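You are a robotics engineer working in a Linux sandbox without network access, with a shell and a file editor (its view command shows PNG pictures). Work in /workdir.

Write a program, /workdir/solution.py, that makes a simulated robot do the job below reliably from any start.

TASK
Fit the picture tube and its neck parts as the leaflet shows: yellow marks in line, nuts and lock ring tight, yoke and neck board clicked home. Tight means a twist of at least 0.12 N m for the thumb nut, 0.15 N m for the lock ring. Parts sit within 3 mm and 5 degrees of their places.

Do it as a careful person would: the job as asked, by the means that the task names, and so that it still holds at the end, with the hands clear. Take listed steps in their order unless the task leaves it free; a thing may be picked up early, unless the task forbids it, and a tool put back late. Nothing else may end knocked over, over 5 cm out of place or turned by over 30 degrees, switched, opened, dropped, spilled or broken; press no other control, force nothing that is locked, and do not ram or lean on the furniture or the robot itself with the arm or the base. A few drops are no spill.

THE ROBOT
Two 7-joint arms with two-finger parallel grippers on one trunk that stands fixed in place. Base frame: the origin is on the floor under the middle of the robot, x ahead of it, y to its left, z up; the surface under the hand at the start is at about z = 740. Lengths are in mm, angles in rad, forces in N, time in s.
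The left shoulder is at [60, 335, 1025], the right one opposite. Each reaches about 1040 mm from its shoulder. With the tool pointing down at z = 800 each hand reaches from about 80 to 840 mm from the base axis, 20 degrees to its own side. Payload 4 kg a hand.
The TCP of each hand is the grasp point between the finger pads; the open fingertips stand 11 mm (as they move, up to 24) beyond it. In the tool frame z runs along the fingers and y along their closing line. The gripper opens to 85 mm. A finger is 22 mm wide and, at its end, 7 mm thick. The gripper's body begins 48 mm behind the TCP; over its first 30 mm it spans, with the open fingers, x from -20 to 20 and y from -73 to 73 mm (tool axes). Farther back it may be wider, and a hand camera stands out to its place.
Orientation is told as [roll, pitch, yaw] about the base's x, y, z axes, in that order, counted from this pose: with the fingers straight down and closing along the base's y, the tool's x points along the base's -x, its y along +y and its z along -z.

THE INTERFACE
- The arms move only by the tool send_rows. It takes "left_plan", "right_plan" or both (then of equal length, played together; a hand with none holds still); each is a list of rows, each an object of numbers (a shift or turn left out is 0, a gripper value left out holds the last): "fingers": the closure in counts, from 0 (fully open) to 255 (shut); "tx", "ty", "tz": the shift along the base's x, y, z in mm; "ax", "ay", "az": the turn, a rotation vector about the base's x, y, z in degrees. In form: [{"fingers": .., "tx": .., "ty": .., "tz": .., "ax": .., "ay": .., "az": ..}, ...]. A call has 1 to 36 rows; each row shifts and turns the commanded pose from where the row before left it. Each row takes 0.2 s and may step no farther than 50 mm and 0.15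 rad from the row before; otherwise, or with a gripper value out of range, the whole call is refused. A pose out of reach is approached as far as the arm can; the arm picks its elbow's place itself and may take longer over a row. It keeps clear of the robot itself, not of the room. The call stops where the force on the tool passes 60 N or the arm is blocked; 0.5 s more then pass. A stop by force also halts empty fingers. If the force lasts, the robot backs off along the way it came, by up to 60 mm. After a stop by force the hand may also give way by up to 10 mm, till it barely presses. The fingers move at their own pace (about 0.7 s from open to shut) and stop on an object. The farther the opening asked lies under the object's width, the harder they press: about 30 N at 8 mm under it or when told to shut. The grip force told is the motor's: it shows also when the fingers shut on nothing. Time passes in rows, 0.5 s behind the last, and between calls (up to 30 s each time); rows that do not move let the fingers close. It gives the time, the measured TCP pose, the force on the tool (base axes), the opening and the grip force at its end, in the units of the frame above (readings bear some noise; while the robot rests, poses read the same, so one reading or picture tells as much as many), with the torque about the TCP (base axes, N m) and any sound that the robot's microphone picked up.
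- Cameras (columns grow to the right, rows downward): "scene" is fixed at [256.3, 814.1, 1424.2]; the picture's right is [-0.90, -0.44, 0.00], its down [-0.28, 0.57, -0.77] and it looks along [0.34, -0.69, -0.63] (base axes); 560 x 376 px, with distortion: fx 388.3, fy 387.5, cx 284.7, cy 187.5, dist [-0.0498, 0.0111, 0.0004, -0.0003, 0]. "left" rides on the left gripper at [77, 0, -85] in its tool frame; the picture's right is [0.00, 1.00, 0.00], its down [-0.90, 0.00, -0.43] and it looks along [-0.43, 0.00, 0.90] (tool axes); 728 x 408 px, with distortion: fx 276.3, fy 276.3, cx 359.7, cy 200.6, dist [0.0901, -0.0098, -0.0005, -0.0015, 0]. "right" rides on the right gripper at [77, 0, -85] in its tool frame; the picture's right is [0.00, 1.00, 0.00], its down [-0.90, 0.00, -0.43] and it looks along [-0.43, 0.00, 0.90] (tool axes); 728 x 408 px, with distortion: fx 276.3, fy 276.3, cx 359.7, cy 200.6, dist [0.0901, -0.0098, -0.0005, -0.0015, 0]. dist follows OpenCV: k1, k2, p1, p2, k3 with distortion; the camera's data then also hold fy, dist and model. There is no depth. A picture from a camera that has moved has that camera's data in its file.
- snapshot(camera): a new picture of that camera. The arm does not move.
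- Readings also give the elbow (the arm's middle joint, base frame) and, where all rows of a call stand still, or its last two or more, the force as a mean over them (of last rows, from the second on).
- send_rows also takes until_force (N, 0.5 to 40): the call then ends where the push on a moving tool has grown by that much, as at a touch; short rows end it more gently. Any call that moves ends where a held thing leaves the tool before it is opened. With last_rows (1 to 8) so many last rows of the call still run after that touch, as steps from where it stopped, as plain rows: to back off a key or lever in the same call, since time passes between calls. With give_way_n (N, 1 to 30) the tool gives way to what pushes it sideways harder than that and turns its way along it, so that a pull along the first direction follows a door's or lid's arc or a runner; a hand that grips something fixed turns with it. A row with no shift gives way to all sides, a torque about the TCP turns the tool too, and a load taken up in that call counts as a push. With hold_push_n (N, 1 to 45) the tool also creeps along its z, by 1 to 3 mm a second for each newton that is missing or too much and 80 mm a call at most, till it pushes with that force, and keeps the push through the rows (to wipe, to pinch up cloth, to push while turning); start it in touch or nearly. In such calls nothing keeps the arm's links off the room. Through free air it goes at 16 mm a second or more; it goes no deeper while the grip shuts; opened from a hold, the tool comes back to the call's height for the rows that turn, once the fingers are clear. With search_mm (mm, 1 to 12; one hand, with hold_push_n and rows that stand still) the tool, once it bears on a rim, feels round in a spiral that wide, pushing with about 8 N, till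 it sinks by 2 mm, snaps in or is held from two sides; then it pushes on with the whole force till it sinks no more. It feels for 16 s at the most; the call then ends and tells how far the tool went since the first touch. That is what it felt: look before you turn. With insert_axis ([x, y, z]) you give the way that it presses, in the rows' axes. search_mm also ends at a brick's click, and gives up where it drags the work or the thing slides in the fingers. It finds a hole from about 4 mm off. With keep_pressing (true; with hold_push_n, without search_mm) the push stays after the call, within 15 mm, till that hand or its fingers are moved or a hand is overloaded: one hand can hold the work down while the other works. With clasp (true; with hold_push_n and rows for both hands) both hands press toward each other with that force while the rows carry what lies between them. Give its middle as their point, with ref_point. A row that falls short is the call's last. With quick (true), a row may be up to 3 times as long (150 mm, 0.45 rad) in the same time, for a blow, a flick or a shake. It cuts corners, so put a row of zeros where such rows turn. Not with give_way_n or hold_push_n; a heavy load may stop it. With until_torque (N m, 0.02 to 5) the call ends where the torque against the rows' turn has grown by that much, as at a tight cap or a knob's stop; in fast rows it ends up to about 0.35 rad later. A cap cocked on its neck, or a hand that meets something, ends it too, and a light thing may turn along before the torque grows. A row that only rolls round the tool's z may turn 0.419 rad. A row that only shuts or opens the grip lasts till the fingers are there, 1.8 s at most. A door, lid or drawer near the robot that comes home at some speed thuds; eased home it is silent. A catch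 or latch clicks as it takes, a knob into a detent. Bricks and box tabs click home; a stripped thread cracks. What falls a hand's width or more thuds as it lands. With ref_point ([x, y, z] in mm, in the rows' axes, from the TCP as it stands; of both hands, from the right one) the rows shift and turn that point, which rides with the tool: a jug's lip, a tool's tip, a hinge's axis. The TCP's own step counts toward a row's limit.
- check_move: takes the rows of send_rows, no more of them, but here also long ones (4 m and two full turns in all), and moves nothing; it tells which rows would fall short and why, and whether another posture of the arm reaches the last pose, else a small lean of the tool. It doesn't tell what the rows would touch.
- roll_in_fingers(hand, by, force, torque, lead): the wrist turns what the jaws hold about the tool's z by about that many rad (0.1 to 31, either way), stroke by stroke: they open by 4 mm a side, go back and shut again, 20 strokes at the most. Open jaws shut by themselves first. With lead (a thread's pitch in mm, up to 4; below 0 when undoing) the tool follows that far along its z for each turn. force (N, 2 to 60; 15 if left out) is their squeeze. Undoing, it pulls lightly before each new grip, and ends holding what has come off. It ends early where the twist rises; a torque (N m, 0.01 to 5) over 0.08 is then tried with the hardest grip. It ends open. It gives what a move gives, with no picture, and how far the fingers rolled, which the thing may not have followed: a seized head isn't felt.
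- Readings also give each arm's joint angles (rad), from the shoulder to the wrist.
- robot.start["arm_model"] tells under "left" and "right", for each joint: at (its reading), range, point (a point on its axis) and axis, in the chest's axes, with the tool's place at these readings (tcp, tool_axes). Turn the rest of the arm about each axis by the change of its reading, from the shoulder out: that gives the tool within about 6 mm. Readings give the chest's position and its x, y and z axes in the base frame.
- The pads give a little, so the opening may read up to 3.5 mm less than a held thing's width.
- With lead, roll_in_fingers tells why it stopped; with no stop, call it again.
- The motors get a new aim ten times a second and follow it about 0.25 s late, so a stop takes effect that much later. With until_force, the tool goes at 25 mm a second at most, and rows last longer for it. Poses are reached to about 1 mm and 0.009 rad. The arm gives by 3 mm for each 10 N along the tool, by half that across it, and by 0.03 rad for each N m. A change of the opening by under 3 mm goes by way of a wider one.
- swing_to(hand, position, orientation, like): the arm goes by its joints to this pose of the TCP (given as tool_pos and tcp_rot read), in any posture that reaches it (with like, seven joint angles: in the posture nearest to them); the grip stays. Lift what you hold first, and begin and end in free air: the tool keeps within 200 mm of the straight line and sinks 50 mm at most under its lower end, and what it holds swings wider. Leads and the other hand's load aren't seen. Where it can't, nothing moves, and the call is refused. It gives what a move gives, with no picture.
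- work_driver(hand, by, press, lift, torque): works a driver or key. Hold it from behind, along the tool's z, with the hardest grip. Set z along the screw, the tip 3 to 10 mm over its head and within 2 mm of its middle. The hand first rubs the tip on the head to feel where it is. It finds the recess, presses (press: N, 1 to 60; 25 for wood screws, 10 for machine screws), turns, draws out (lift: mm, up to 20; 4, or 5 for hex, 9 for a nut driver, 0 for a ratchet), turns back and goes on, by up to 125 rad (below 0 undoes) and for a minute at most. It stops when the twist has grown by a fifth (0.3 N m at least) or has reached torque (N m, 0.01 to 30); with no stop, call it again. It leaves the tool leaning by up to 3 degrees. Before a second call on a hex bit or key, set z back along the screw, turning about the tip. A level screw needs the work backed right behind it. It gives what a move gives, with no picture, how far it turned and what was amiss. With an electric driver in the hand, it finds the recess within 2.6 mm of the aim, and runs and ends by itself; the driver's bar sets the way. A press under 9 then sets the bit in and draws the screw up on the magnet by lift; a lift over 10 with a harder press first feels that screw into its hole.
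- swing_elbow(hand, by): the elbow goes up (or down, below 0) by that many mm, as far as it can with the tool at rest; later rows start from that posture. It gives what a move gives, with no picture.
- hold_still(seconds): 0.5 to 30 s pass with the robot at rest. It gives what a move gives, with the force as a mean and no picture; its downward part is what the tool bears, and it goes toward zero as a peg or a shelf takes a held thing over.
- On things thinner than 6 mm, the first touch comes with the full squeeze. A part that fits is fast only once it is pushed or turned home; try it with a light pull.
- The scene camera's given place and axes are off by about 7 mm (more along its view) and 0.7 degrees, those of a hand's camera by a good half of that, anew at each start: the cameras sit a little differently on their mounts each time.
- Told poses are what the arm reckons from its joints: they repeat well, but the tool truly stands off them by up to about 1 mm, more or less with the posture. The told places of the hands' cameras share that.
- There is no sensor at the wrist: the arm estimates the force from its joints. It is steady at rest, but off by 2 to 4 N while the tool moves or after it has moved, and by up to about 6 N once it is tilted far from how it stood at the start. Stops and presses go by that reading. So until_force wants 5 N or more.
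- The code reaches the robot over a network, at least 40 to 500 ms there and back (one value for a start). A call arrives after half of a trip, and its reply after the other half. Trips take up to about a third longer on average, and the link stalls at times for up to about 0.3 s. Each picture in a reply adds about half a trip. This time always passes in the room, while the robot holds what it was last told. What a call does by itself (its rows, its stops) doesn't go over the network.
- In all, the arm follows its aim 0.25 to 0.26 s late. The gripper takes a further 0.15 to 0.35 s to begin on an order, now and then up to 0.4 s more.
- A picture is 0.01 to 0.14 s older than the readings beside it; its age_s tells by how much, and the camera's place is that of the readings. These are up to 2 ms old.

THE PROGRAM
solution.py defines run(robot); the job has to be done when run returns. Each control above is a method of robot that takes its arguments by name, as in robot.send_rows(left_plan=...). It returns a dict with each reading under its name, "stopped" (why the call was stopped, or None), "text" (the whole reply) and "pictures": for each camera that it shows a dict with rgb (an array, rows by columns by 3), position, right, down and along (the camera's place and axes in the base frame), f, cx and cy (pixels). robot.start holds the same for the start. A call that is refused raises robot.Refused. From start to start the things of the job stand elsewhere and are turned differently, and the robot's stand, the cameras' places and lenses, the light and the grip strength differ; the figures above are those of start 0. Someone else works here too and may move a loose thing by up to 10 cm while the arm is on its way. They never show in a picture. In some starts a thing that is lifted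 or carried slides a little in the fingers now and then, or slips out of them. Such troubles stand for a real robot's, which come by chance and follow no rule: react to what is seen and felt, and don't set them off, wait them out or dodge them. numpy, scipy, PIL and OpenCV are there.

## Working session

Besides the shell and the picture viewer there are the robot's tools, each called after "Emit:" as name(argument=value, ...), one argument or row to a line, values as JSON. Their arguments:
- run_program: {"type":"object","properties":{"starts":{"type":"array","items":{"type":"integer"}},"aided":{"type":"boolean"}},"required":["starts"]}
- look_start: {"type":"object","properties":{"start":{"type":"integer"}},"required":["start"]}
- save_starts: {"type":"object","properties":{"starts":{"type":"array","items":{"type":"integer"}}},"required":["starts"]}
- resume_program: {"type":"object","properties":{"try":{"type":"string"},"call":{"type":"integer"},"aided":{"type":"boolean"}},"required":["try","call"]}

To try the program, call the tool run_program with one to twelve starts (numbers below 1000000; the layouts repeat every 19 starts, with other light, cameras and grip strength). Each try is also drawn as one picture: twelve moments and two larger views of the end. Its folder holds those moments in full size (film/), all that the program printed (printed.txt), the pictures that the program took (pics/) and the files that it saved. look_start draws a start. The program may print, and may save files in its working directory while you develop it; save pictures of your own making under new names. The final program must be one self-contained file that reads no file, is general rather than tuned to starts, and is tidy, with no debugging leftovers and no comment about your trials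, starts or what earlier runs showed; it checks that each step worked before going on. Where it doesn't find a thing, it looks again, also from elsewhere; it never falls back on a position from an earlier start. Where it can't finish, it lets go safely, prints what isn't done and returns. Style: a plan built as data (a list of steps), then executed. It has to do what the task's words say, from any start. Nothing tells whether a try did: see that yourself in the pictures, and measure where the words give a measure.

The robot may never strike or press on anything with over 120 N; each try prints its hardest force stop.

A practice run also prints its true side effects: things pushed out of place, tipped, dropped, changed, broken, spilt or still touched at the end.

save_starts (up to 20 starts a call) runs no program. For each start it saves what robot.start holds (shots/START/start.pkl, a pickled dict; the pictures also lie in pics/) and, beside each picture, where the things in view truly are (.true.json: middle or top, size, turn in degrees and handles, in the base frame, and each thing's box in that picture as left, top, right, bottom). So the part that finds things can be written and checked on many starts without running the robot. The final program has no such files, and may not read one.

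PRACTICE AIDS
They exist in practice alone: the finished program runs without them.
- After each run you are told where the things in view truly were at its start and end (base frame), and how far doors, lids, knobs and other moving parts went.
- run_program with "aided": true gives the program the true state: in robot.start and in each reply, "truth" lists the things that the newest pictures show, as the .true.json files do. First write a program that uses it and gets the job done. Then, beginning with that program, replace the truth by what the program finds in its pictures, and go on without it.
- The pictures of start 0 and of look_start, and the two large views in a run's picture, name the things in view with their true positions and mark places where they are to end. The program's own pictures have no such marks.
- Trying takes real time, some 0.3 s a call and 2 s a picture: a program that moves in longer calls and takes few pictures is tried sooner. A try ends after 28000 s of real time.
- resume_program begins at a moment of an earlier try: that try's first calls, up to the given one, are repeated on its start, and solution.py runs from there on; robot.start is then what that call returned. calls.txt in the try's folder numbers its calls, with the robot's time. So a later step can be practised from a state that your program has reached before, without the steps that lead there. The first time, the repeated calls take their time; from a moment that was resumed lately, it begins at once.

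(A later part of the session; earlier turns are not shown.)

```bash
cd /workdir; awk '/STEP purple ring 1/{f=1} f{print}' runs/025_start91/log.txt | cut -c1-260 | grep -v 'choose' | head -120
```

```text
STEP purple ring 1 fit_part #372 t947
   #373 952.3 send_ r n17 [-167.3 -624.2   58.9  -23.8    7.3   26.9]  -> [ 469.4 -500.7 1079.9] [  0.    0.5 -92.1] F[-0.6  1.2  0.9] T[-0.01, -0.02, 0.13] g50.0/0 q[-19  18   6  78  -2  84 113]  
   #374 957.2 send_ l n19 [  52.5 -643.9 -217.7    0.1    0.5   82.4] f74  -> [ 522.5 -145.2  862.2] [  0.1  -0.1 174.3] F[-0.9 -0.1  1.6] T[-0.18, -0.19, -0.07] g59.9/0 q[ 55  59  28  46 -25  79 -29]  
   sight @375 purple ring [ 539.9 -162.9  760.5] y80.6 t0.0 | err [0.9 1.1 2.5] dy1 truetilt 0 foot 756.0 moved [0.8 0.3] 0.85(c0.95 e0.78) 0.85(c0.95 e0.78) cpu0.5
   #376 960.9 send_ l n8 [ 16.7 -22.  -67.7   0.1  -0.1  41.3] f86  -> [ 538.9 -167.4  795.1] [   0.     0.  -144.5] F[1.4 0.5 2.6] T[-0.07, 0.15, 0.07] g55.9/0 q[ 56  69  35  39 -33  78 -69]  
   sight @377 purple ring [ 537.7 -164.3  756.4] y79.5 t0.0 | err [-1.3 -0.3 -1.6] dy-1 truetilt 0 foot 756.0 moved [5.  1.1] 0.89(c0.97 e0.84) 0.87(c0.97 e0.80) cpu0.3
   grasp
   #378 962.7 send_ l n1 [-2.  -1.3 -4.8  0.   0.  -1. ]  -> [ 536.5 -168.4  789.2] [   0.     0.1 -145.6] F[-0.1 -0.5  2.2] T[0.18, -0.18, 0.0] g55.9/0 q[ 56  69  35  40 -33  77 -68]  
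   #379 963.7 send_ l n1 [ 0.4 -0.3  1.1 -0.   0.   0. ]  -> [ 537.  -168.4  790.4] [   0.1    0.1 -145.5] F[ 0.6 -1.3  0.5] T[0.27, -0.07, -0.03] g55.9/0 q[ 56  69  35  40 -33  77 -68]  
   #380 965.3 send_ l n3 [ -0.2  -0.3 -13.5   0.    0.   -0. ] {'until_force': 8} -> [ 537.1 -168.3  776.6] [   0.     0.1 -145.5] F[-0.2  0.   1. ] T[0.01, -0.08, -0.1] g55.9/0 q[ 56  70  34  41 -33  76 -68]  
   #381 966.7 send_ l n1 [0 0 0 0 0 0] f160  -> [ 537.2 -168.3  776.8] [   0.1    0.1 -145.5] F[0.1 0.5 1.2] T[-0.07, -0.03, -0.07] g40.3/18 q[ 56  70  34  41 -33  76 -68]  
   #382 968.3 send_ l n4 [ 0.  0. 25.  0.  0. -0.]  -> [ 537.4 -168.8  801.9] [   0.1    0.1 -145.5] F[-0.3  0.1  0.5] T[0.06, -0.17, 0.0] g40.3/19 q[ 56  68  34  39 -32  78 -69]  
   put
   #383 974.8 send_ l n28 [ 104.7  299.   163.1    0.4    0.4 -150.1]  -> [643.7 129.7 965.2] [ 0.1 -0.2 64.2] F[-1.1 -1.1  1.1] T[0.12, -0.24, -0.12] g40.3/18 q[ 23  47  10  51  -7  83 101]  
   check_held @384 purple ring [644.5 126.2 944.3] y-70.1 t1.2 | err [-0.5  0.2 -1.7] dy-0 truetilt 0 foot 944.0 change [-0.9  0.2 -0.4] [ 0.8 -0.4  0.8] 0.97(c0.99 e0.97) 0.82(c0.90 e0.82) 0.83(c0.92 e0.82) cpu0.2
   check_work @384 tube [640.9 130.2 837.9] y-90.7 t0.0 | err [-0.1  0.2 -1.1] dy0 truetilt 0 foot 746.0 change [-1.5 -0.7 -0.4] [-0.3  0.1 -0. ] e0.83 n383 cpu0.1
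   #385 976.6 send_ l n1 [-1.9  0.2 -0.2 -1.2  0.6 -0.5]  -> [641.3 129.2 965.3] [ 0.   0.9 63.8] F[ 0.6 -1.5 -1.1] T[0.14, 0.0, -0.07] g40.3/18 q[ 22  46  10  52  -8  83 102]  
   #386 979.0 send_ l n8 [  0.5   0.7 -37.1   0.   -0.    0. ] {'until_force': 7} -> [642.  130.4 927.7] [ 0.   0.9 63.8] F[-0.7  0.1  0.1] T[0.1, -0.13, -0.01] g40.3/19 q[ 22  47   9  56  -8  77 102]  
   check_held @387 purple ring [642.8 126.6 907.1] y-71.1 t0.2 | err [-0.2  0.6 -1.9] dy-0 truetilt 1 foot 907.0 change [0.3 0.1 0.3] [ 0.1 -0.  -0.5] 0.98(c0.99 e0.99) 0.84(c0.93 e0.81) 0.79(c0.88 e0.80) cpu0.2
   check_work @387 tube [640.8 129.9 837.6] y-90.6 t0.0 | err [-0.2 -0.1 -1.4] dy0 truetilt 0 foot 746.0 change [-0.1 -0.3 -0.3] [0.1 0.  0. ] e0.81 n336 cpu0.1
   #388 980.8 send_ l n1 [-0.6 -0.9 -0.1  0.  -0.   0. ]  -> [640.9 129.7 928.1] [ 0.   0.9 63.8] F[-0.7  0.1  0.7] T[0.13, -0.13, 0.0] g40.3/18 q[ 22  47   9  56  -8  77 102]  
   #389 981.8 send_ l n1 [ 0.5 -0.2 -0.5  0.  -0.   0. ]  -> [641.9 129.1 927.1] [ 0.   0.9 63.8] F[-0.9  0.3  1. ] T[0.03, -0.19, 0.05] g40.3/18 q[ 22  47   9  56  -8  77 102]  
   #390 982.9 send_ l n1 [-0.5  0.4  0.5  0.  -0.   0. ]  -> [641.3 129.6 928.5] [ 0.   0.9 63.8] F[-0.8  0.3  0.5] T[0.01, -0.18, 0.0] g40.3/18 q[ 22  47   9  56  -8  77 102]  
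   #391 986.6 send_ l n13 [  0.    0.  -49.4   0.   -0.    0. ] {'until_force': 6} -> [641.3 129.8 884.5] [ 0.   0.9 63.8] F[-0.6  0.3 -0.1] T[-0.06, -0.17, 0.02] g40.3/19 q[ 22  49   8  60  -8  71 102] STOP stopped in row 13 (left hand): the force on the tool
   #392 988.0 send_ l n1 [0 0 0 0 0 0] f86  -> [641.3 129.8 884.4] [ 0.1  0.9 63.8] F[ 0.8 -0.6 -0.5] T[0.06, 0.02, 0.03] g55.9/0 q[ 22  49   8  60  -8  71 102]  
   #393 989.7 send_ l n4 [ 0.   0.  80.3  0.  -0.  -0. ]  -> [641.6 129.7 964.5] [ 0.   0.9 63.8] F[ 0.7 -0.2 -1. ] T[0.05, 0.06, -0.17] g55.9/0 q[ 22  46   8  52  -7  83 101]  
   check_work @394 tube [640.7 129.9 838.1] y-90.7 t0.0 | err [-0.3 -0.1 -0.9] dy0 truetilt 0 foot 746.0 change [-0.1 -0.   0.5] [ 0. -0. -0.] e0.70 n344 cpu0.1
   check_seated @394 purple ring [642.2 125.7 864. ] y-70.7 t0.0 | err [-0.8  0.7  0. ] dy0 truetilt 0 foot 862.0 0.95(c0.97 e0.96) 0.75(c0.86 e0.72) 0.67(c0.81 e0.65) off [ 0.4 13.4] turned 0.1 cpu0.3
STEP purple ring 2 fit_part #394 t990
   #395 994.8 send_ l n13 [-171.6  370.3  115.5    0.9   -0.2   28.1]  -> [ 469.4  499.4 1080.6] [ 0.1  0.1 91.6] F[ 1.4 -0.4  0.9] T[0.16, 0.24, -0.06] g55.9/0 q[ -9  18  20  79  -6  84 117]  
   #396 999.4 send_ r n19 [ 128.9  239.4 -218.9   -0.5    0.5 -100.1] f74  -> [ 598.7 -260.1  861.2] [  0.   -0.1 167.7] F[ 2.9 -0.3  1.5] T[0.15, 0.33, 0.12] g59.9/0 q[ 17  42  17  81 -13  59  -9]  
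   sight @397 purple ring [ 598.1 -261.8  758.2] y-98.7 t0.0 | err [1.1 1.2 0.2] dy1 truetilt 0 foot 756.0 moved [1.  1.7] 0.90(c0.94 e0.92) 0.90(c0.94 e0.93) cpu0.4
   #398 1002.9 send_ r n8 [ -3.3   7.4 -67.4  -9.  -13.3 -40.9] f86  -> [ 594.1 -253.1  793.7] [  0.   14.8 126.4] F[2.3 0.1 3.2] T[0.33, 0.31, 0.06] g55.9/0 q[ 36  48  33  94 -16  38 -55]  
   sight @399 purple ring [ 598.1 -262.   758.3] y-99.3 t0.0 | err [1.1 1.  0.3] dy1 truetilt 0 foot 756.0 moved [0.3 0.6] 0.92(c0.98 e0.88) 0.91(c0.98 e0.87) cpu0.3
   grasp
   #400 1004.8 send_ r n1 [ 1.3  0.2  0.2 -0.2 -0.1 -0.7]  -> [ 596.2 -253.   794.1] [ -0.1  15.3 125.6] F[ 1.3 -0.7  2.9] T[0.26, 0.2, 0.22] g55.9/0 q[ 36  48  34  94 -17  39 -56]  
   #401 1005.8 send_ r n1 [-0.9  0.1 -0.2  0.   0.  -0. ]  -> [ 594.3 -253.   793.7] [ -0.1  15.3 125.6] F[1.7 0.3 2.5] T[0.27, 0.38, 0.12] g55.9/0 q[ 36  48  34  94 -17  38 -56]  
   #402 1006.8 send_ r n1 [1.  0.1 0.2 0.  0.  0. ]  -> [ 595.9 -252.6  793.7] [ -0.1  15.3 125.6] F[1.3 1.2 2.4] T[-0.14, 0.32, 0.09] g55.9/0 q[ 36  48  34  94 -17  39 -56]  
   #403 1008.4 send_ r n4 [ -0.6  -0.3 -15.7   0.    0.    0. ] {'until_force': 8} -> [ 595.5 -253.5  778.2] [ -0.1  15.3 125.6] F[1.8 2.  3.6] T[-0.11, 0.46, 0.1] g55.9/0 q[ 36  50  33  94 -17  36 -56]  
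   #404 1010.1 send_ r n1 [0 0 0 0 0 0] f160  -> [ 595.5 -253.5  778.1] [ -0.1  15.3 125.6] F[1.3 1.9 2.9] T[-0.12, 0.33, 0.1] g40.7/20 q[ 36  50  33  94 -17  36 -56]  
   #405 1011.8 send_ r n4 [ 0.  0. 25.  0.  0.  0.]  -> [ 595.6 -253.4  803.1] [ -0.2  15.3 125.6] F[2.3 1.7 1.8] T[-0.08, 0.19, 0.13] g40.7/20 q[ 37  47  34  94 -16  39 -56]  
   put
   #406 1016.9 send_ r n20 [ 40.7 380.2 161.    4.2  -0.8  88.5]  -> [635.5 127.4 963.7] [   0.1   15.2 -146. ] F[1.8 2.1 1.6] T[-0.28, 0.28, 0.15] g40.3/20 q[ 43  54  12  38 -10  73  -1]  
   check_held @407 purple ring [645.  129.4 943.7] y-11.5 t0.3 | err [1.  0.4 0.7] dy1 truetilt 0 foot 941.0 change [ 0.8 -0.  -0.2] [ 0.2 -0.3 -0.5] 0.91(c0.95 e0.92) 0.77(c0.85 e0.82) 0.82(c0.89 e0.85) cpu0.2
   check_work @407 tube [641.8 131.1 838.2] y-90.7 t0.3 | err [ 0.8  1.1 -0.8] dy0 truetilt 0 foot 746.0 change [1.  0.9 0. ] [ 0.3 -0.1  0. ] e0.74 n176 cpu0.1
   #408 1018.7 send_ r n1 [0.9 0.1 0.7 0.3 0.1 0.8]  -> [636.3 126.5 964.8] [   0.    15.1 -145.1] F[1.9 2.8 0.7] T[-0.26, 0.17, -0.05] g40.3/20 q[ 42  54  12  38 -10  74   0]  
   #409 1021.2 send_ r n8 [  0.3   1.2 -37.2  -0.    0.    0. ] {'until_force': 7} -> [636.7 128.2 927.1] [   0.    15.1 -145.1] F[0.3 2.5 3.5] T[-0.38, 0.15, 0.09] g40.3/20 q[ 43  55  12  43 -10  68   0]  
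   check_held @410 purple ring [646.4 130.7 907.7] y-9.8 t1.3 | err [0.4 0.7 0.7] dy1 truetilt 0 foot 904.0 change [0.3 0.4 0.6] [ 0.6 -1.   0.7] 0.80(c0.89 e0.79) 0.68(c0.80 e0.70) 0.67(c0.82 e0.65) cpu0.2
   check_work @410 tube [642.3 131.  839. ] y-90.6 t0.3 | err [ 1.3  1.  -0. ] dy0 truetilt 0 foot 746.0 change [ 0.4 -0.   0.8] [-0.  -0.   0.1] e0.67 n201 cpu0.1
   #411 1023.0 send_ r n1 [ 0.3 -0.6  0.8 -0.4  0.9 -0.8]  -> [636.5 127.7 927.6] [  -0.4   14.6 -145.7] F[0.4 2.  3.1] T[-0.27, 0.12, 0.17] g40.3/21 q[ 42  55  12  42 -10  69   0]  
   #412 1024.0 send_ r n1 [ 0.3 -0.3  0.3 -0.   0.  -0. ]  -> [637.6 126.9 928.4] [  -0.4   14.6 -145.7] F[0.7 2.7 2.3] T[-0.38, 0.22, 0.0] g40.3/20 q[ 42  55  12  41 -10  69   0]  
   #413 1025.0 send_ r n1 [-0.8  0.5 -0.5 -0.   0.  -0. ]  -> [636.4 128.1 927.3] [  -0.4   14.6 -145.7] F[1.4 1.9 2.9] T[-0.11, 0.22, 0.07] g40.3/20 q[ 42  55  12  42 -10  69   0]  
   #414 1028.1 send_ r n11 [  0.    0.  -43.9  -0.    0.   -0. ] {'until_force': 6} -> [636.8 127.9 891.5] [  -0.3   14.6 -145.7] F[1.8 0.8 3.8] T[-0.21, 0.2, 0.19] g40.3/20 q[ 43  57  11  46 -10  64   0] STOP stopped in row 11 (right hand): the force on the t
   #415 1045.5 send_ r n3 [0 0 0 0 0 0] {'hold_push_n': 8, 'search_mm': 3} -> [638.  127.6 891.1] [   0.3   13.4 -145.1] F[-4.3  1.4  9.5] T[-0.23, 0.04, 0.08] g40.3/20 q[42 58 10 43 -9 67  0]  ['the right tool went since the first touch: [1.3, -0.1, -0.3]']
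   #416 1046.9 send_ r n2 [ 0.   0.  -7.7 -0.   0.  -0. ] {'until_force': 6} -> [637.8 127.6 891.2] [   0.4   13.7 -145.3] F[0.6 0.2 3.5] T[-0.13, 0.24, 0.11] g40.3/20 q[42 58 10 43 -8 66  0] STOP stopped in row 2 (right hand): the force on the tool changed by
   #417 1051.5 send_ r n19 [ 0.   0.  73.5 -0.   0.   0. ] {'until_force': 12} -> [637.9 127.8 964.6] [   0.3   13.7 -145.3] F[0.6 2.  2.1] T[-0.25, 0.14, 0.04] g40.3/20 q[41 56 10 33 -8 78 -1]  
   put SETBACK the purple ring didn't go home @417  (np.float64(0.6716417910447762), 201)
   put
   check_held @418 purple ring [647.3 129.8 944.6] y-10.5 t0.8 | err [1.3 0.8 0.6] dy0 truetilt 2 foot 941.0 change [-0.1 -0.2 -0.4] [-0.3  0.6 -0.4] 0.93(c0.95 e0.96) 0.77(c0.84 e0.83) 0.82(c0.89 e0.84) cpu0.2
   check_work @418 tube [642.1 131.2 838.5] y-90.6 t0.3 | err [ 1.1  1.2 -0.5] dy0 truetilt 0 foot 746.0 change [-0.1  0.2 -0.4] [-0.   0.  -0.1] e0.64 n195 cpu0.1
   #419 1053.4 send_ r n1 [-1.3 -0.2  0.   0.9 -0.6 -0.1]  -> [636.8 127.4 965.2] [  -0.4   14.7 -145.4] F[1.  1.5 1.7] T[-0.1, 0.14, 0.04] g40.3/20 q[41 55 10 36 -8 75 -1]  
   #420 1055.8 send_ r n8 [ -0.    0.3 -37.4  -0.    0.    0. ] {'until_force': 7} -> [637.2 127.6 926.7] [  -0.3   14.6 -145.4] F[1.6 1.4 4.1] T[-0.21, 0.29, 0.17] g40.3/20 q[42 55 10 42 -8 69 -1]  
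   check_held @421 purple ring [646.7 129.9 907.4] y-10.0 t1.2 | err [0.7 0.9 1.4] dy1 truetilt 1 foot 904.0 change [ 0.  -0.1  0.5] [ 0.6 -0.8  0.5] 0.82(c0.89 e0.83) 0.70(c0.80 e0.74) 0.72(c0.83 e0.73) cpu0.2
   check_work @421 tube [642.6 131.  838.9] y-90.6 t0.3 | err [ 1.6  1.  -0.1] dy0 truetilt 0 foot 746.0 change [ 0.4 -0.1  0.4] [-0.  -0.   0.1] e0.68 n204 cpu0.1
   #422 1057.8 send_ r n1 [ 0.1  0.4  1.1 -0.7  0.6 -0.6]  -> [637.2 127.4 927.8] [   0.3   13.9 -146.1] F[0.5 1.  2.5] T[-0.03, 0.04, 0.14] g40.3/21 q[42 56 10 40 -8 71 -2]  
   #423 1058.9 send_ r n1 [-0.   0.7 -0.  -0.   0.  -0. ]  -> [637.2 129.2 927.9] [   0.3   13.9 -146.1] F[0.3 1.1 2.2] T[-0.12, 0.17, -0.01] g40.3/19 q[42 56 10 39 -8 71 -2]  
   #424 1059.9 send_ r n1 [-0.  -1.1 -0.1 -0.   0.  -0. ]  -> [637.3 127.6 927.8] [   0.3   13.9 -146.1] F[-0.4  1.3  2.1] T[-0.13, 0.01, -0.03] g40.3/20 q[42 56 10 40 -8 71 -2]  
   #425 1063.2 send_ r n12 [  0.    0.  -44.5  -0.    0.   -0. ] {'until_force': 6} -> [637.3 127.8 891.2] [   0.3   13.9 -146.1] F[0.8 1.6 5.7] T[-0.25, 0.04, 0.37] g40.3/20 q[42 57 10 44 -8 65 -1] STOP stopped in row 12 (right hand): the force on the tool ch
   #426 1080.7 send_ r n3 [0 0 0 0 0 0] {'hold_push_n': 8, 'search_mm': 3} -> [636.3 127.6 890.2] [   0.8   13.5 -146. ] F[-4.1 -2.5 11.6] T[-0.21, -0.06, 0.05] g40.3/20 q[42 58 10 43 -7 66 -2]  ['the right tool went since the first touch: [-0.9, -0.1, -0.5]']
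   #427 1082.2 send_ r n2 [ 0.   0.  -6.9 -0.   0.  -0. ] {'until_force': 6} -> [636.7 127.7 890.2] [   1.1   13.7 -147.1] F[-0.7 -0.6  3.9] T[0.1, 0.04, 0.1] g40.3/20 q[43 58 10 43 -7 66 -3] STOP stopped in row 2 (right hand): the force on the tool changed by
   #428 1083.6 send_ r n1 [0 0 0 0 0 0] f86  -> [637.  126.5 889.6] [   1.    13.1 -147.1] F[0.3 0.5 2.2] T[0.06, 0.04, 0.19] g55.9/0 q[42 58 10 42 -7 67 -3]  
   #429 1085.2 send_ r n4 [ 0.   0.  76.3 -0.   0.  -0. ]  -> [636.3 126.8 965.9] [   1.    13.1 -147.1] F[1.7 1.9 3. ] T[-0.15, 0.35, 0.23] g55.9/0 q[42 57 10 31 -6 80 -4]  
   check_work @430 tube [641.3 130.4 838.4] y-90.5 t0.3 | err [ 0.3  1.4 -0.6] dy0 truetilt 0 foot 746.0 change [-1.3 -0.7 -0.5] [0. 0. 0.] e0.65 n220 cpu0.1
   check_seated @430 purple ring [645.5 129.4 868.3] y-10.5 t0.3 | err [0.5 1.4 0.3] dy1 truetilt 0 foot 866.0 0.92(c0.96 e0.92) 0.70(c0.84 e0.66) 0.66(c0.81 e0.64) off [ 0.8 10.2] turned -2.8 cpu0.3
   straighten
   #431 1087.6 send_ r n3 [ -0.2   0.9 -66.1   1.3   0.   -1.4] f86  -> [636.6 127.3 899.7] [  -0.2   13.9 -148.9] F[0.3 1.4 3.4] T[-0.07, 0.11, 0.03] g55.9/0 q[42 57  9 43 -7 66 -5]  
   #432 1088.6 send_ r n1 [-0.6  0.4  0.1 -0.   0.   0. ]  -> [635.7 128.3 900.3] [  -0.2   13.9 -148.9] F[1.5 1.2 3.8] T[-0.02, 0.32, 0.18] g55.9/0 q[42 57  9 43 -7 67 -5]  
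   #433 1089.6 send_ r n1 [ 0.3 -0.6 -0.5 -0.   0.   0. ]  -> [636.8 127.5 899.4] [  -0.2   13.9 -148.9] F[1.4 3.1 4.1] T[-0.37, 0.3, 0.15] g55.9/0 q[42 57  9 43 -7 66 -5]  
   #434 1090.6 send_ r n1 [-0.8  0.2  0.4 -0.   0.   0. ]  -> [635.7 128.2 900.3] [  -0.2   13.9 -148.9] F[1.9 3.  3.1] T[-0.38, 0.3, 0.1] g55.9/0 q[42 57  9 43 -7 67 -5]  
   #435 1092.0 send_ r n3 [  0.3  -0.5 -11.5  -0.    0.    0. ] {'until_force': 7} -> [636.2 127.3 888.4] [  -0.2   13.9 -148.9] F[1.1 1.8 3.7] T[-0.1, 0.16, 0.26] g55.9/0 q[42 57  9 45 -7 65 -5]  
   #436 1093.6 send_ r n1 [0 0 0 0 0 0] f160  -> [635.7 127.2 890.1] [  -0.1   13.9 -148.8] F[0.  0.8 4.8] T[-0.36, 0.05, 0.01] g41.1/18 q[42 57  9 45 -7 65 -5]  
   #437 1094.7 send_ r n1 [ 0.2 -0.3 -0.  -0.  -0.   2.8]  -> [635.7 126.9 890.1] [  -0.1   13.8 -145.9] F[1.7 0.5 2.6] T[-0.24, -0.02, 0.04] g41.1/19 q[41 57  8 45 -7 65 -2]  
   #438 1096.1 send_ r n1 [0 0 0 0 0 0] f86  -> [636.  126.6 887.9] [  -0.1   13.8 -145.8] F[1.9 0.5 2.8] T[-0.06, 0.09, 0.21] g55.9/0 q[41 57  8 45 -7 65 -1]  
   #439 1097.7 send_ r n4 [ 0.   0.  76.3 -0.   0.  -0. ]  -> [636.3 126.7 964.6] [  -0.1   13.8 -145.8] F[1.2 1.5 1.6] T[-0.21, 0.11, 0.09] g55.9/0 q[41 56  8 34 -6 77 -2]  
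   check_work @440 tube [641.2 130.4 838.3] y-90.5 t0.3 | err [ 0.2  1.4 -0.7] dy0 truetilt 0 foot 746.0 change [-0.1 -0.  -0.1] [ 0. -0.  0.] e0.64 n235 cpu0.1
   check_seated @440 purple ring [645.5 129.4 868.2] y-10.5 t0.3 | err [0.5 1.4 0.2] dy-6 truetilt 0 foot 866.0 0.92(c0.96 e0.93) 0.59(c0.77 e0.54) 0.74(c0.88 e0.68) off [ 0.8 12.2] turned 4.6 cpu0.3
   straighten
   #441 1100.6 send_ r n3 [  0.1   0.4 -64.9  -0.    0.    4.5] f86  -> [636.2 126.9 899.1] [   0.    13.8 -141.3] F[0.5 1.  2.2] T[-0.1, -0.07, 0.14] g55.9/0 q[40 57  6 44 -6 66  3]  
   #442 1101.6 send_ r n1 [ 0.1  0.2  0.6 -0.   0.   0. ]  -> [636.3 127.  900.1] [   0.    13.8 -141.3] F[0.9 1.6 2.9] T[-0.15, 0.06, 0.08] g55.9/0 q[40 57  6 43 -6 66  3]  
   #443 1103.8 send_ r n3 [  0.    0.1 -11.4  -0.    0.   -0. ] {'until_force': 7} -> [635.6 127.1 889.1] [   0.    13.8 -141.3] F[1.2 0.6 3.2] T[-0.05, 0.13, 0.16] g55.9/0 q[40 57  6 45 -6 65  3]  
   #444 1105.5 send_ r n1 [0 0 0 0 0 0] f160  -> [635.8 126.8 890.4] [   0.1   13.9 -141.3] F[ 1.8 -0.5  3.2] T[-0.1, 0.15, 0.12] g41.1/18 q[41 57  6 45 -6 65  3]  
   #445 1106.7 send_ r n2 [-0.3  0.4  0.   0.   0.  -4.6]  -> [635.7 127.2 890.1] [   0.1   13.9 -146. ] F[ 4.  -0.1  5.4] T[-0.27, 0.2, 0.0] g41.1/19 q[42 57  8 45 -6 65 -2]  
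   #446 1108.3 send_ r n1 [0 0 0 0 0 0] f86  -> [635.1 127.7 889.1] [  -0.4   13.8 -146.2] F[0.8 1.4 2.4] T[-0.24, 0.06, 0.07] g56.2/0 q[41 57  8 45 -6 65 -2]  
   #447 1109.9 send_ r n4 [ 0.   0.  76.3 -0.   0.  -0. ]  -> [635.4 127.8 965.9] [  -0.4   13.9 -146.2] F[1.2 0.3 1.7] T[-0.02, 0.08, 0.28] g56.2/0 q[41 55  8 34 -6 77 -3]  
   check_work @448 tube [641.3 130.4 838.3] y-90.5 t0.3 | err [ 0.3  1.4 -0.7] dy0 truetilt 0 foot 746.0 change [ 0.   0.1 -0. ] [-0. -0. -0.] e0.61 n242 cpu0.1
   check_seated @448 purple ring [645.5 129.5 868.2] y-10.5 t0.3 | err [0.5 0.5 0.2] dy-2 truetilt 0 foot 866.0 0.91(c0.95 e0.90) 0.64(c0.77 e0.65) 0.73(c0.85 e0.71) off [ 1.3 10.8] turned 1.9 cpu0.3
STEP white ring 1 fit_part #448 t1110
   #449 1115.4 send_ r n17 [-165.4 -627.8  114.1  -13.4    7.5   53.8]  -> [ 469.4 -500.1 1080.5] [  0.2   0.1 -91.7] F[2.4 1.8 1.8] T[-0.08, 0.25, 0.24] g56.2/0 q[-16  18  10  79  -3  83 114]  
   #450 1121.2 send_ l n20 [   9.7 -661.8 -219.5    0.2   -0.    78.6] f74  -> [ 479.6 -163.2  861.7] [ -0.1  -0.2 170.3] F[ 0.2 -0.3  0. ] T[0.11, 0.03, 0.16] g59.9/0 q[ 55  56  15  52 -13  74 -33]  
   sight @451 white ring [ 479.1 -162.7  758.5] y92.1 t0.0 | err [1.1 1.3 0.5] dy0 truetilt 0 foot 756.0 moved [0.6 0.2] 0.85(c0.94 e0.81) 0.85(c0.94 e0.81) cpu0.4
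   #452 1125.4 send_ l n10 [ -0.3  -4.  -69.2  -0.   -0.3  56.8] f86  -> [ 478.7 -166.6  792.8] [   0.1    0.2 -133. ] F[ 0.7 -0.7  0.1] T[0.08, 0.11, -0.08] g57.0/0 q[ 60  61  26  56 -25  67 -84]  
   sight @453 white ring [ 476.6 -164.1  756.2] y91.7 t0.0 | err [-1.4 -0.1 -1.8] dy-0 truetilt 0 foot 756.0 moved [3.7 0.4] 0.96(c0.98 e0.95) 0.96(c0.98 e0.95) cpu0.4
   grasp
   #454 1127.3 send_ l n1 [-2.  -1.9 -2.6 -0.   0.   0. ]  -> [ 476.6 -169.1  789.8] [   0.1    0.3 -133. ] F[ 0.8  0.1 -0.3] T[0.0, 0.19, -0.09] g56.2/0 q[ 61  62  26  56 -25  67 -84]  
   #455 1128.7 send_ l n3 [  0.    0.6 -13.   -0.    0.    0. ] {'until_force': 8} -> [ 477.2 -168.3  776.5] [   0.1    0.2 -133. ] F[-1.4  0.3  0. ] T[-0.05, -0.12, 0.02] g56.2/0 q[ 60  63  26  56 -25  66 -84]  
   #456 1130.2 send_ l n1 [0 0 0 0 0 0] f160  -> [ 477.2 -168.2  776.7] [   0.2    0.2 -133. ] F[-0.9  0.6  0.4] T[-0.1, -0.02, 0.01] g40.3/19 q[ 60  63  26  56 -25  66 -84]  
   #457 1132.6 send_ l n4 [ 0.  0. 25.  0.  0. -0.]  -> [ 477.2 -167.9  800.6] [   0.1    0.2 -133. ] F[-0.3 -0.5  1.3] T[0.09, -0.08, -0.03] g40.3/19 q[ 60  61  26  56 -24  68 -84]  
   put
   #458 1137.1 send_ l n18 [164.2 297.9 164.4   0.2  -0.1 -42.2]  -> [641.  129.6 965. ] [  -0.1    0.4 -175.2] F[1.1 0.2 0.4] T[-0.04, 0.11, -0.17] g40.3/19 q[ 27  46  19  53 -14  83 -16]  
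   check_held @459 white ring [642.5 133.3 944.3] y50.3 t0.9 | err [-1.5  0.3 -1.7] dy0 truetilt 0 foot 944.0 change [-0.9  0.3 -0.2] [-0.   1.   0.8] 0.62(c0.66 e0.87) 0.58(c0.65 e0.79) 0.57(c0.63 e0.79) 0.53(c0.72 e0.48) cpu0.2
   check_work SETBACK the front isn't where it was @459  (np.float64(0.5028409090909091), 352)
   put SETBACK the front isn't where it was @459  (np.float64(0.5028409090909091), 352)
   find_work
   #460 1143.2 send_ l n21 [ -44.2   -6.1  125.     0.2    0.5 -116.3]  -> [ 596.5  123.2 1091. ] [ 0.2 -0.3 68.7] F[ 2.7 -0.7 -0.5] T[0.01, 0.37, -0.06] g40.3/19 q[21 39  1 42  0 99 91]  
   #462 1146.9 send_ l n12 [ 0.3  0.3 -1.  -0.4 -0.3 89.8]  -> [ 596.5  122.9 1089.3] [ -0.1   0.4 158.3] F[ 1.  -0.1  1.3] T[0.1, 0.06, 0.08] g40.3/19 q[ 28  39  19  44 -12  98   7]  
   #464 1150.8 send_ l n13 [ 0.3  0.6  0.7 -0.2  0.5 90.2]  -> [ 596.1  123.3 1090.1] [   0.1   -0.1 -111.8] F[ 0.2 -1.2  0.9] T[0.1, 0.02, -0.1] g40.3/19 q[ 34  40  34  44 -22 100 -78]  
   put
   #466 1155.6 send_ l n14 [  45.2    7.2 -125.     0.7   -1.4  -64.7]  -> [641.6 129.8 966.2] [   0.2    1.1 -176. ] F[-0.3  0.7 -0.4] T[-0.06, -0.07, -0.06] g40.3/19 q[ 29  46  24  54 -17  82 -14]  
   check_held @467 white ring [643.5 133.5 945.1] y49.7 t0.4 | err [-1.5 -0.5 -1.9] dy1 truetilt 1 foot 945.0 change [ 0.1  0.1 -0.3] [0.1 0.2 0.2] 0.53(c0.57 e0.86) 0.54(c0.61 e0.76) 0.52(c0.58 e0.80) 0.51(c0.72 e0.41) cpu0.2
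   check_work SETBACK the front isn't where it was @467  (np.float64(0.5055555555555555), 360)
```

View /workdir/runs/025_start91/film.png

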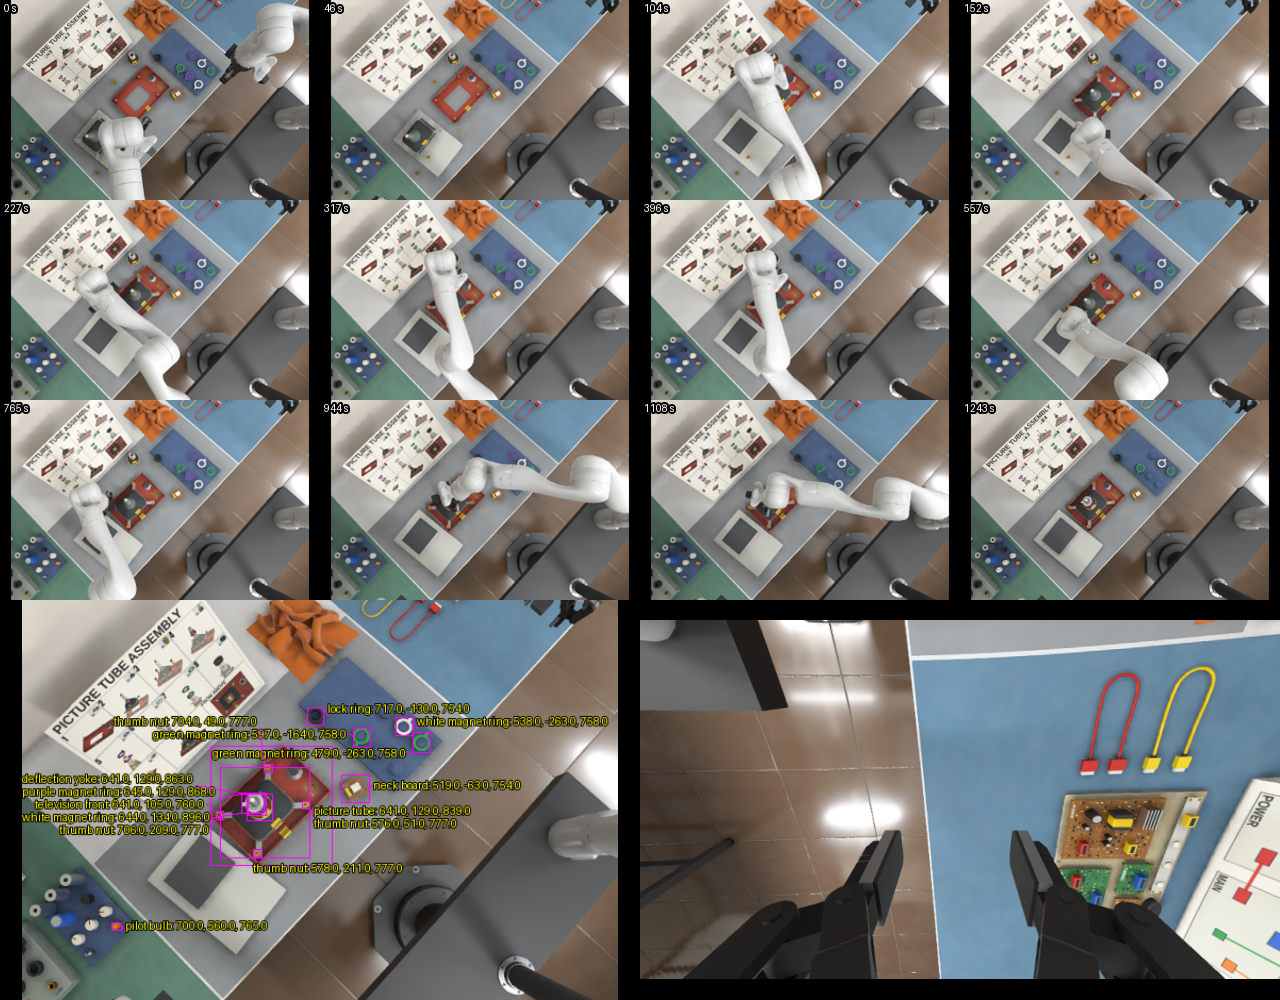

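```bash
cd /workdir; cat dev/rep.py; grep -h 'check_work' runs/0{19,20,21,22,23,24,25}_*/log.txt | grep -o ' e0\.[0-9]* n[0-9]*' | awk '{e=substr($1,2); b=int(e*20)/20; h[b]++} END{for(k in h) print k,h[k]}' | sort -n; grep -h 'check_work SETBACK' runs/0{19,20,21,22,23,24,25}_*/log.txt
```

```text
exec(open('/workdir/dev/lib.py').read())
class _R: pass
def picture(run,n,side):
    shots=[int(l.split()[0]) for l in open(run+'/calls.txt') if 'snapshot' in l]
    files=sorted((f[:-5] for f in glob.glob(run+'/pics/*.json') if '/000_' not in f and 'true' not in f),key=lambda f:int(f.split('/')[-1].split('_')[0]))
    assert len(files)==len(shots),(len(files),len(shots))
    f=files[shots.index(n)]; assert f.endswith(side)
    p=json.load(open(f+'.json')); p['rgb']=cv2.imread(f+'.png')[:,:,::-1].copy(); return p
def states(run): return pickle.load(open(run+'/states.pkl','rb'))
def restore(run,st):
    job=Job.__new__(Job); job.hands=[]; job.missed=np.array([550.,0,740]); job.reserved=np.zeros((0,3)); job.phantoms=[]
    for side,h in zip(('right','left'),st['hands']):
        H=Hand.__new__(Hand); H.side=side; H.eye=Eye(); H.eye.mount=h['mount'].copy(); H.eye.grey=h['grey']; H.pose=h['pose']; H.gap=h['gap']; H.joints=h['joints']; H.grip=h['grip']; H.shoulder=h['shoulder']; H.sense=h['sense']; H.outward=np.sign(H.shoulder[1]); H.held=None; H.unreached=[]; job.hands.append(H)
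    cache={}
    def view(n,side,gap):
        if n not in cache:
            cache[n]=View(job.hands[side=='left'].eye,picture(run,n,side),gap); cache[n].n=n
        return cache[n]
    job.view=view; job.things=[]
    for name,pose,fitted,vs,sh in st['things']:
        t=Thing(KINDS[name],pose.copy()); t.views=[view(*v) for v in vs]; t.fitted=fitted; t.shunned=list(sh); job.things.append(t)
    for H,h in zip(job.hands,st['hands']):
        if h['held'] is not None: H.held=job.things[h['held']]
    job.active=job.hands[st['active']]; job.overview=[view(*v) for v in st['overview']]; job.seated={k:job.things[v] for k,v in st['seated'].items() if v is not None}
    return job
def at(run,n,tag):
    """job and view for the picture n"""
    for st in states(run):
        if st['tag']==tag and st['n']==(n-1 if tag=='sight' else n):
            job=restore(run,st); h=job.active; v=job.view(n,h.side,h.gap); h.look=lambda:v
            return job,v,[job.things[a] if tag=='sight' and i==0 else a for i,a in enumerate(st['args'])]
0.55 18
0.6 50
0.65 106
0.7 109
0.75 75
0.8 57
0.85 72
0.9 88
0.95 89
   check_work SETBACK the front isn't where it was @154  (np.float64(0.9736842105263158), 38)
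   check_work SETBACK the front isn't where it was @143  (np.float64(0.5307692307692308), 130)
   check_work SETBACK the front isn't where it was @459  (np.float64(0.5028409090909091), 352)
   check_work SETBACK the front isn't where it was @467  (np.float64(0.5055555555555555), 360)
   check_work SETBACK the front isn't where it was @475  (np.float64(0.5082872928176796), 362)
   check_work SETBACK the front isn't where it was @483  (np.float64(0.4918918918918919), 370)
   check_work SETBACK the front isn't where it was @491  (np.float64(0.49184782608695654), 368)
   check_work SETBACK the front isn't where it was @499  (np.float64(0.505524861878453), 362)
```

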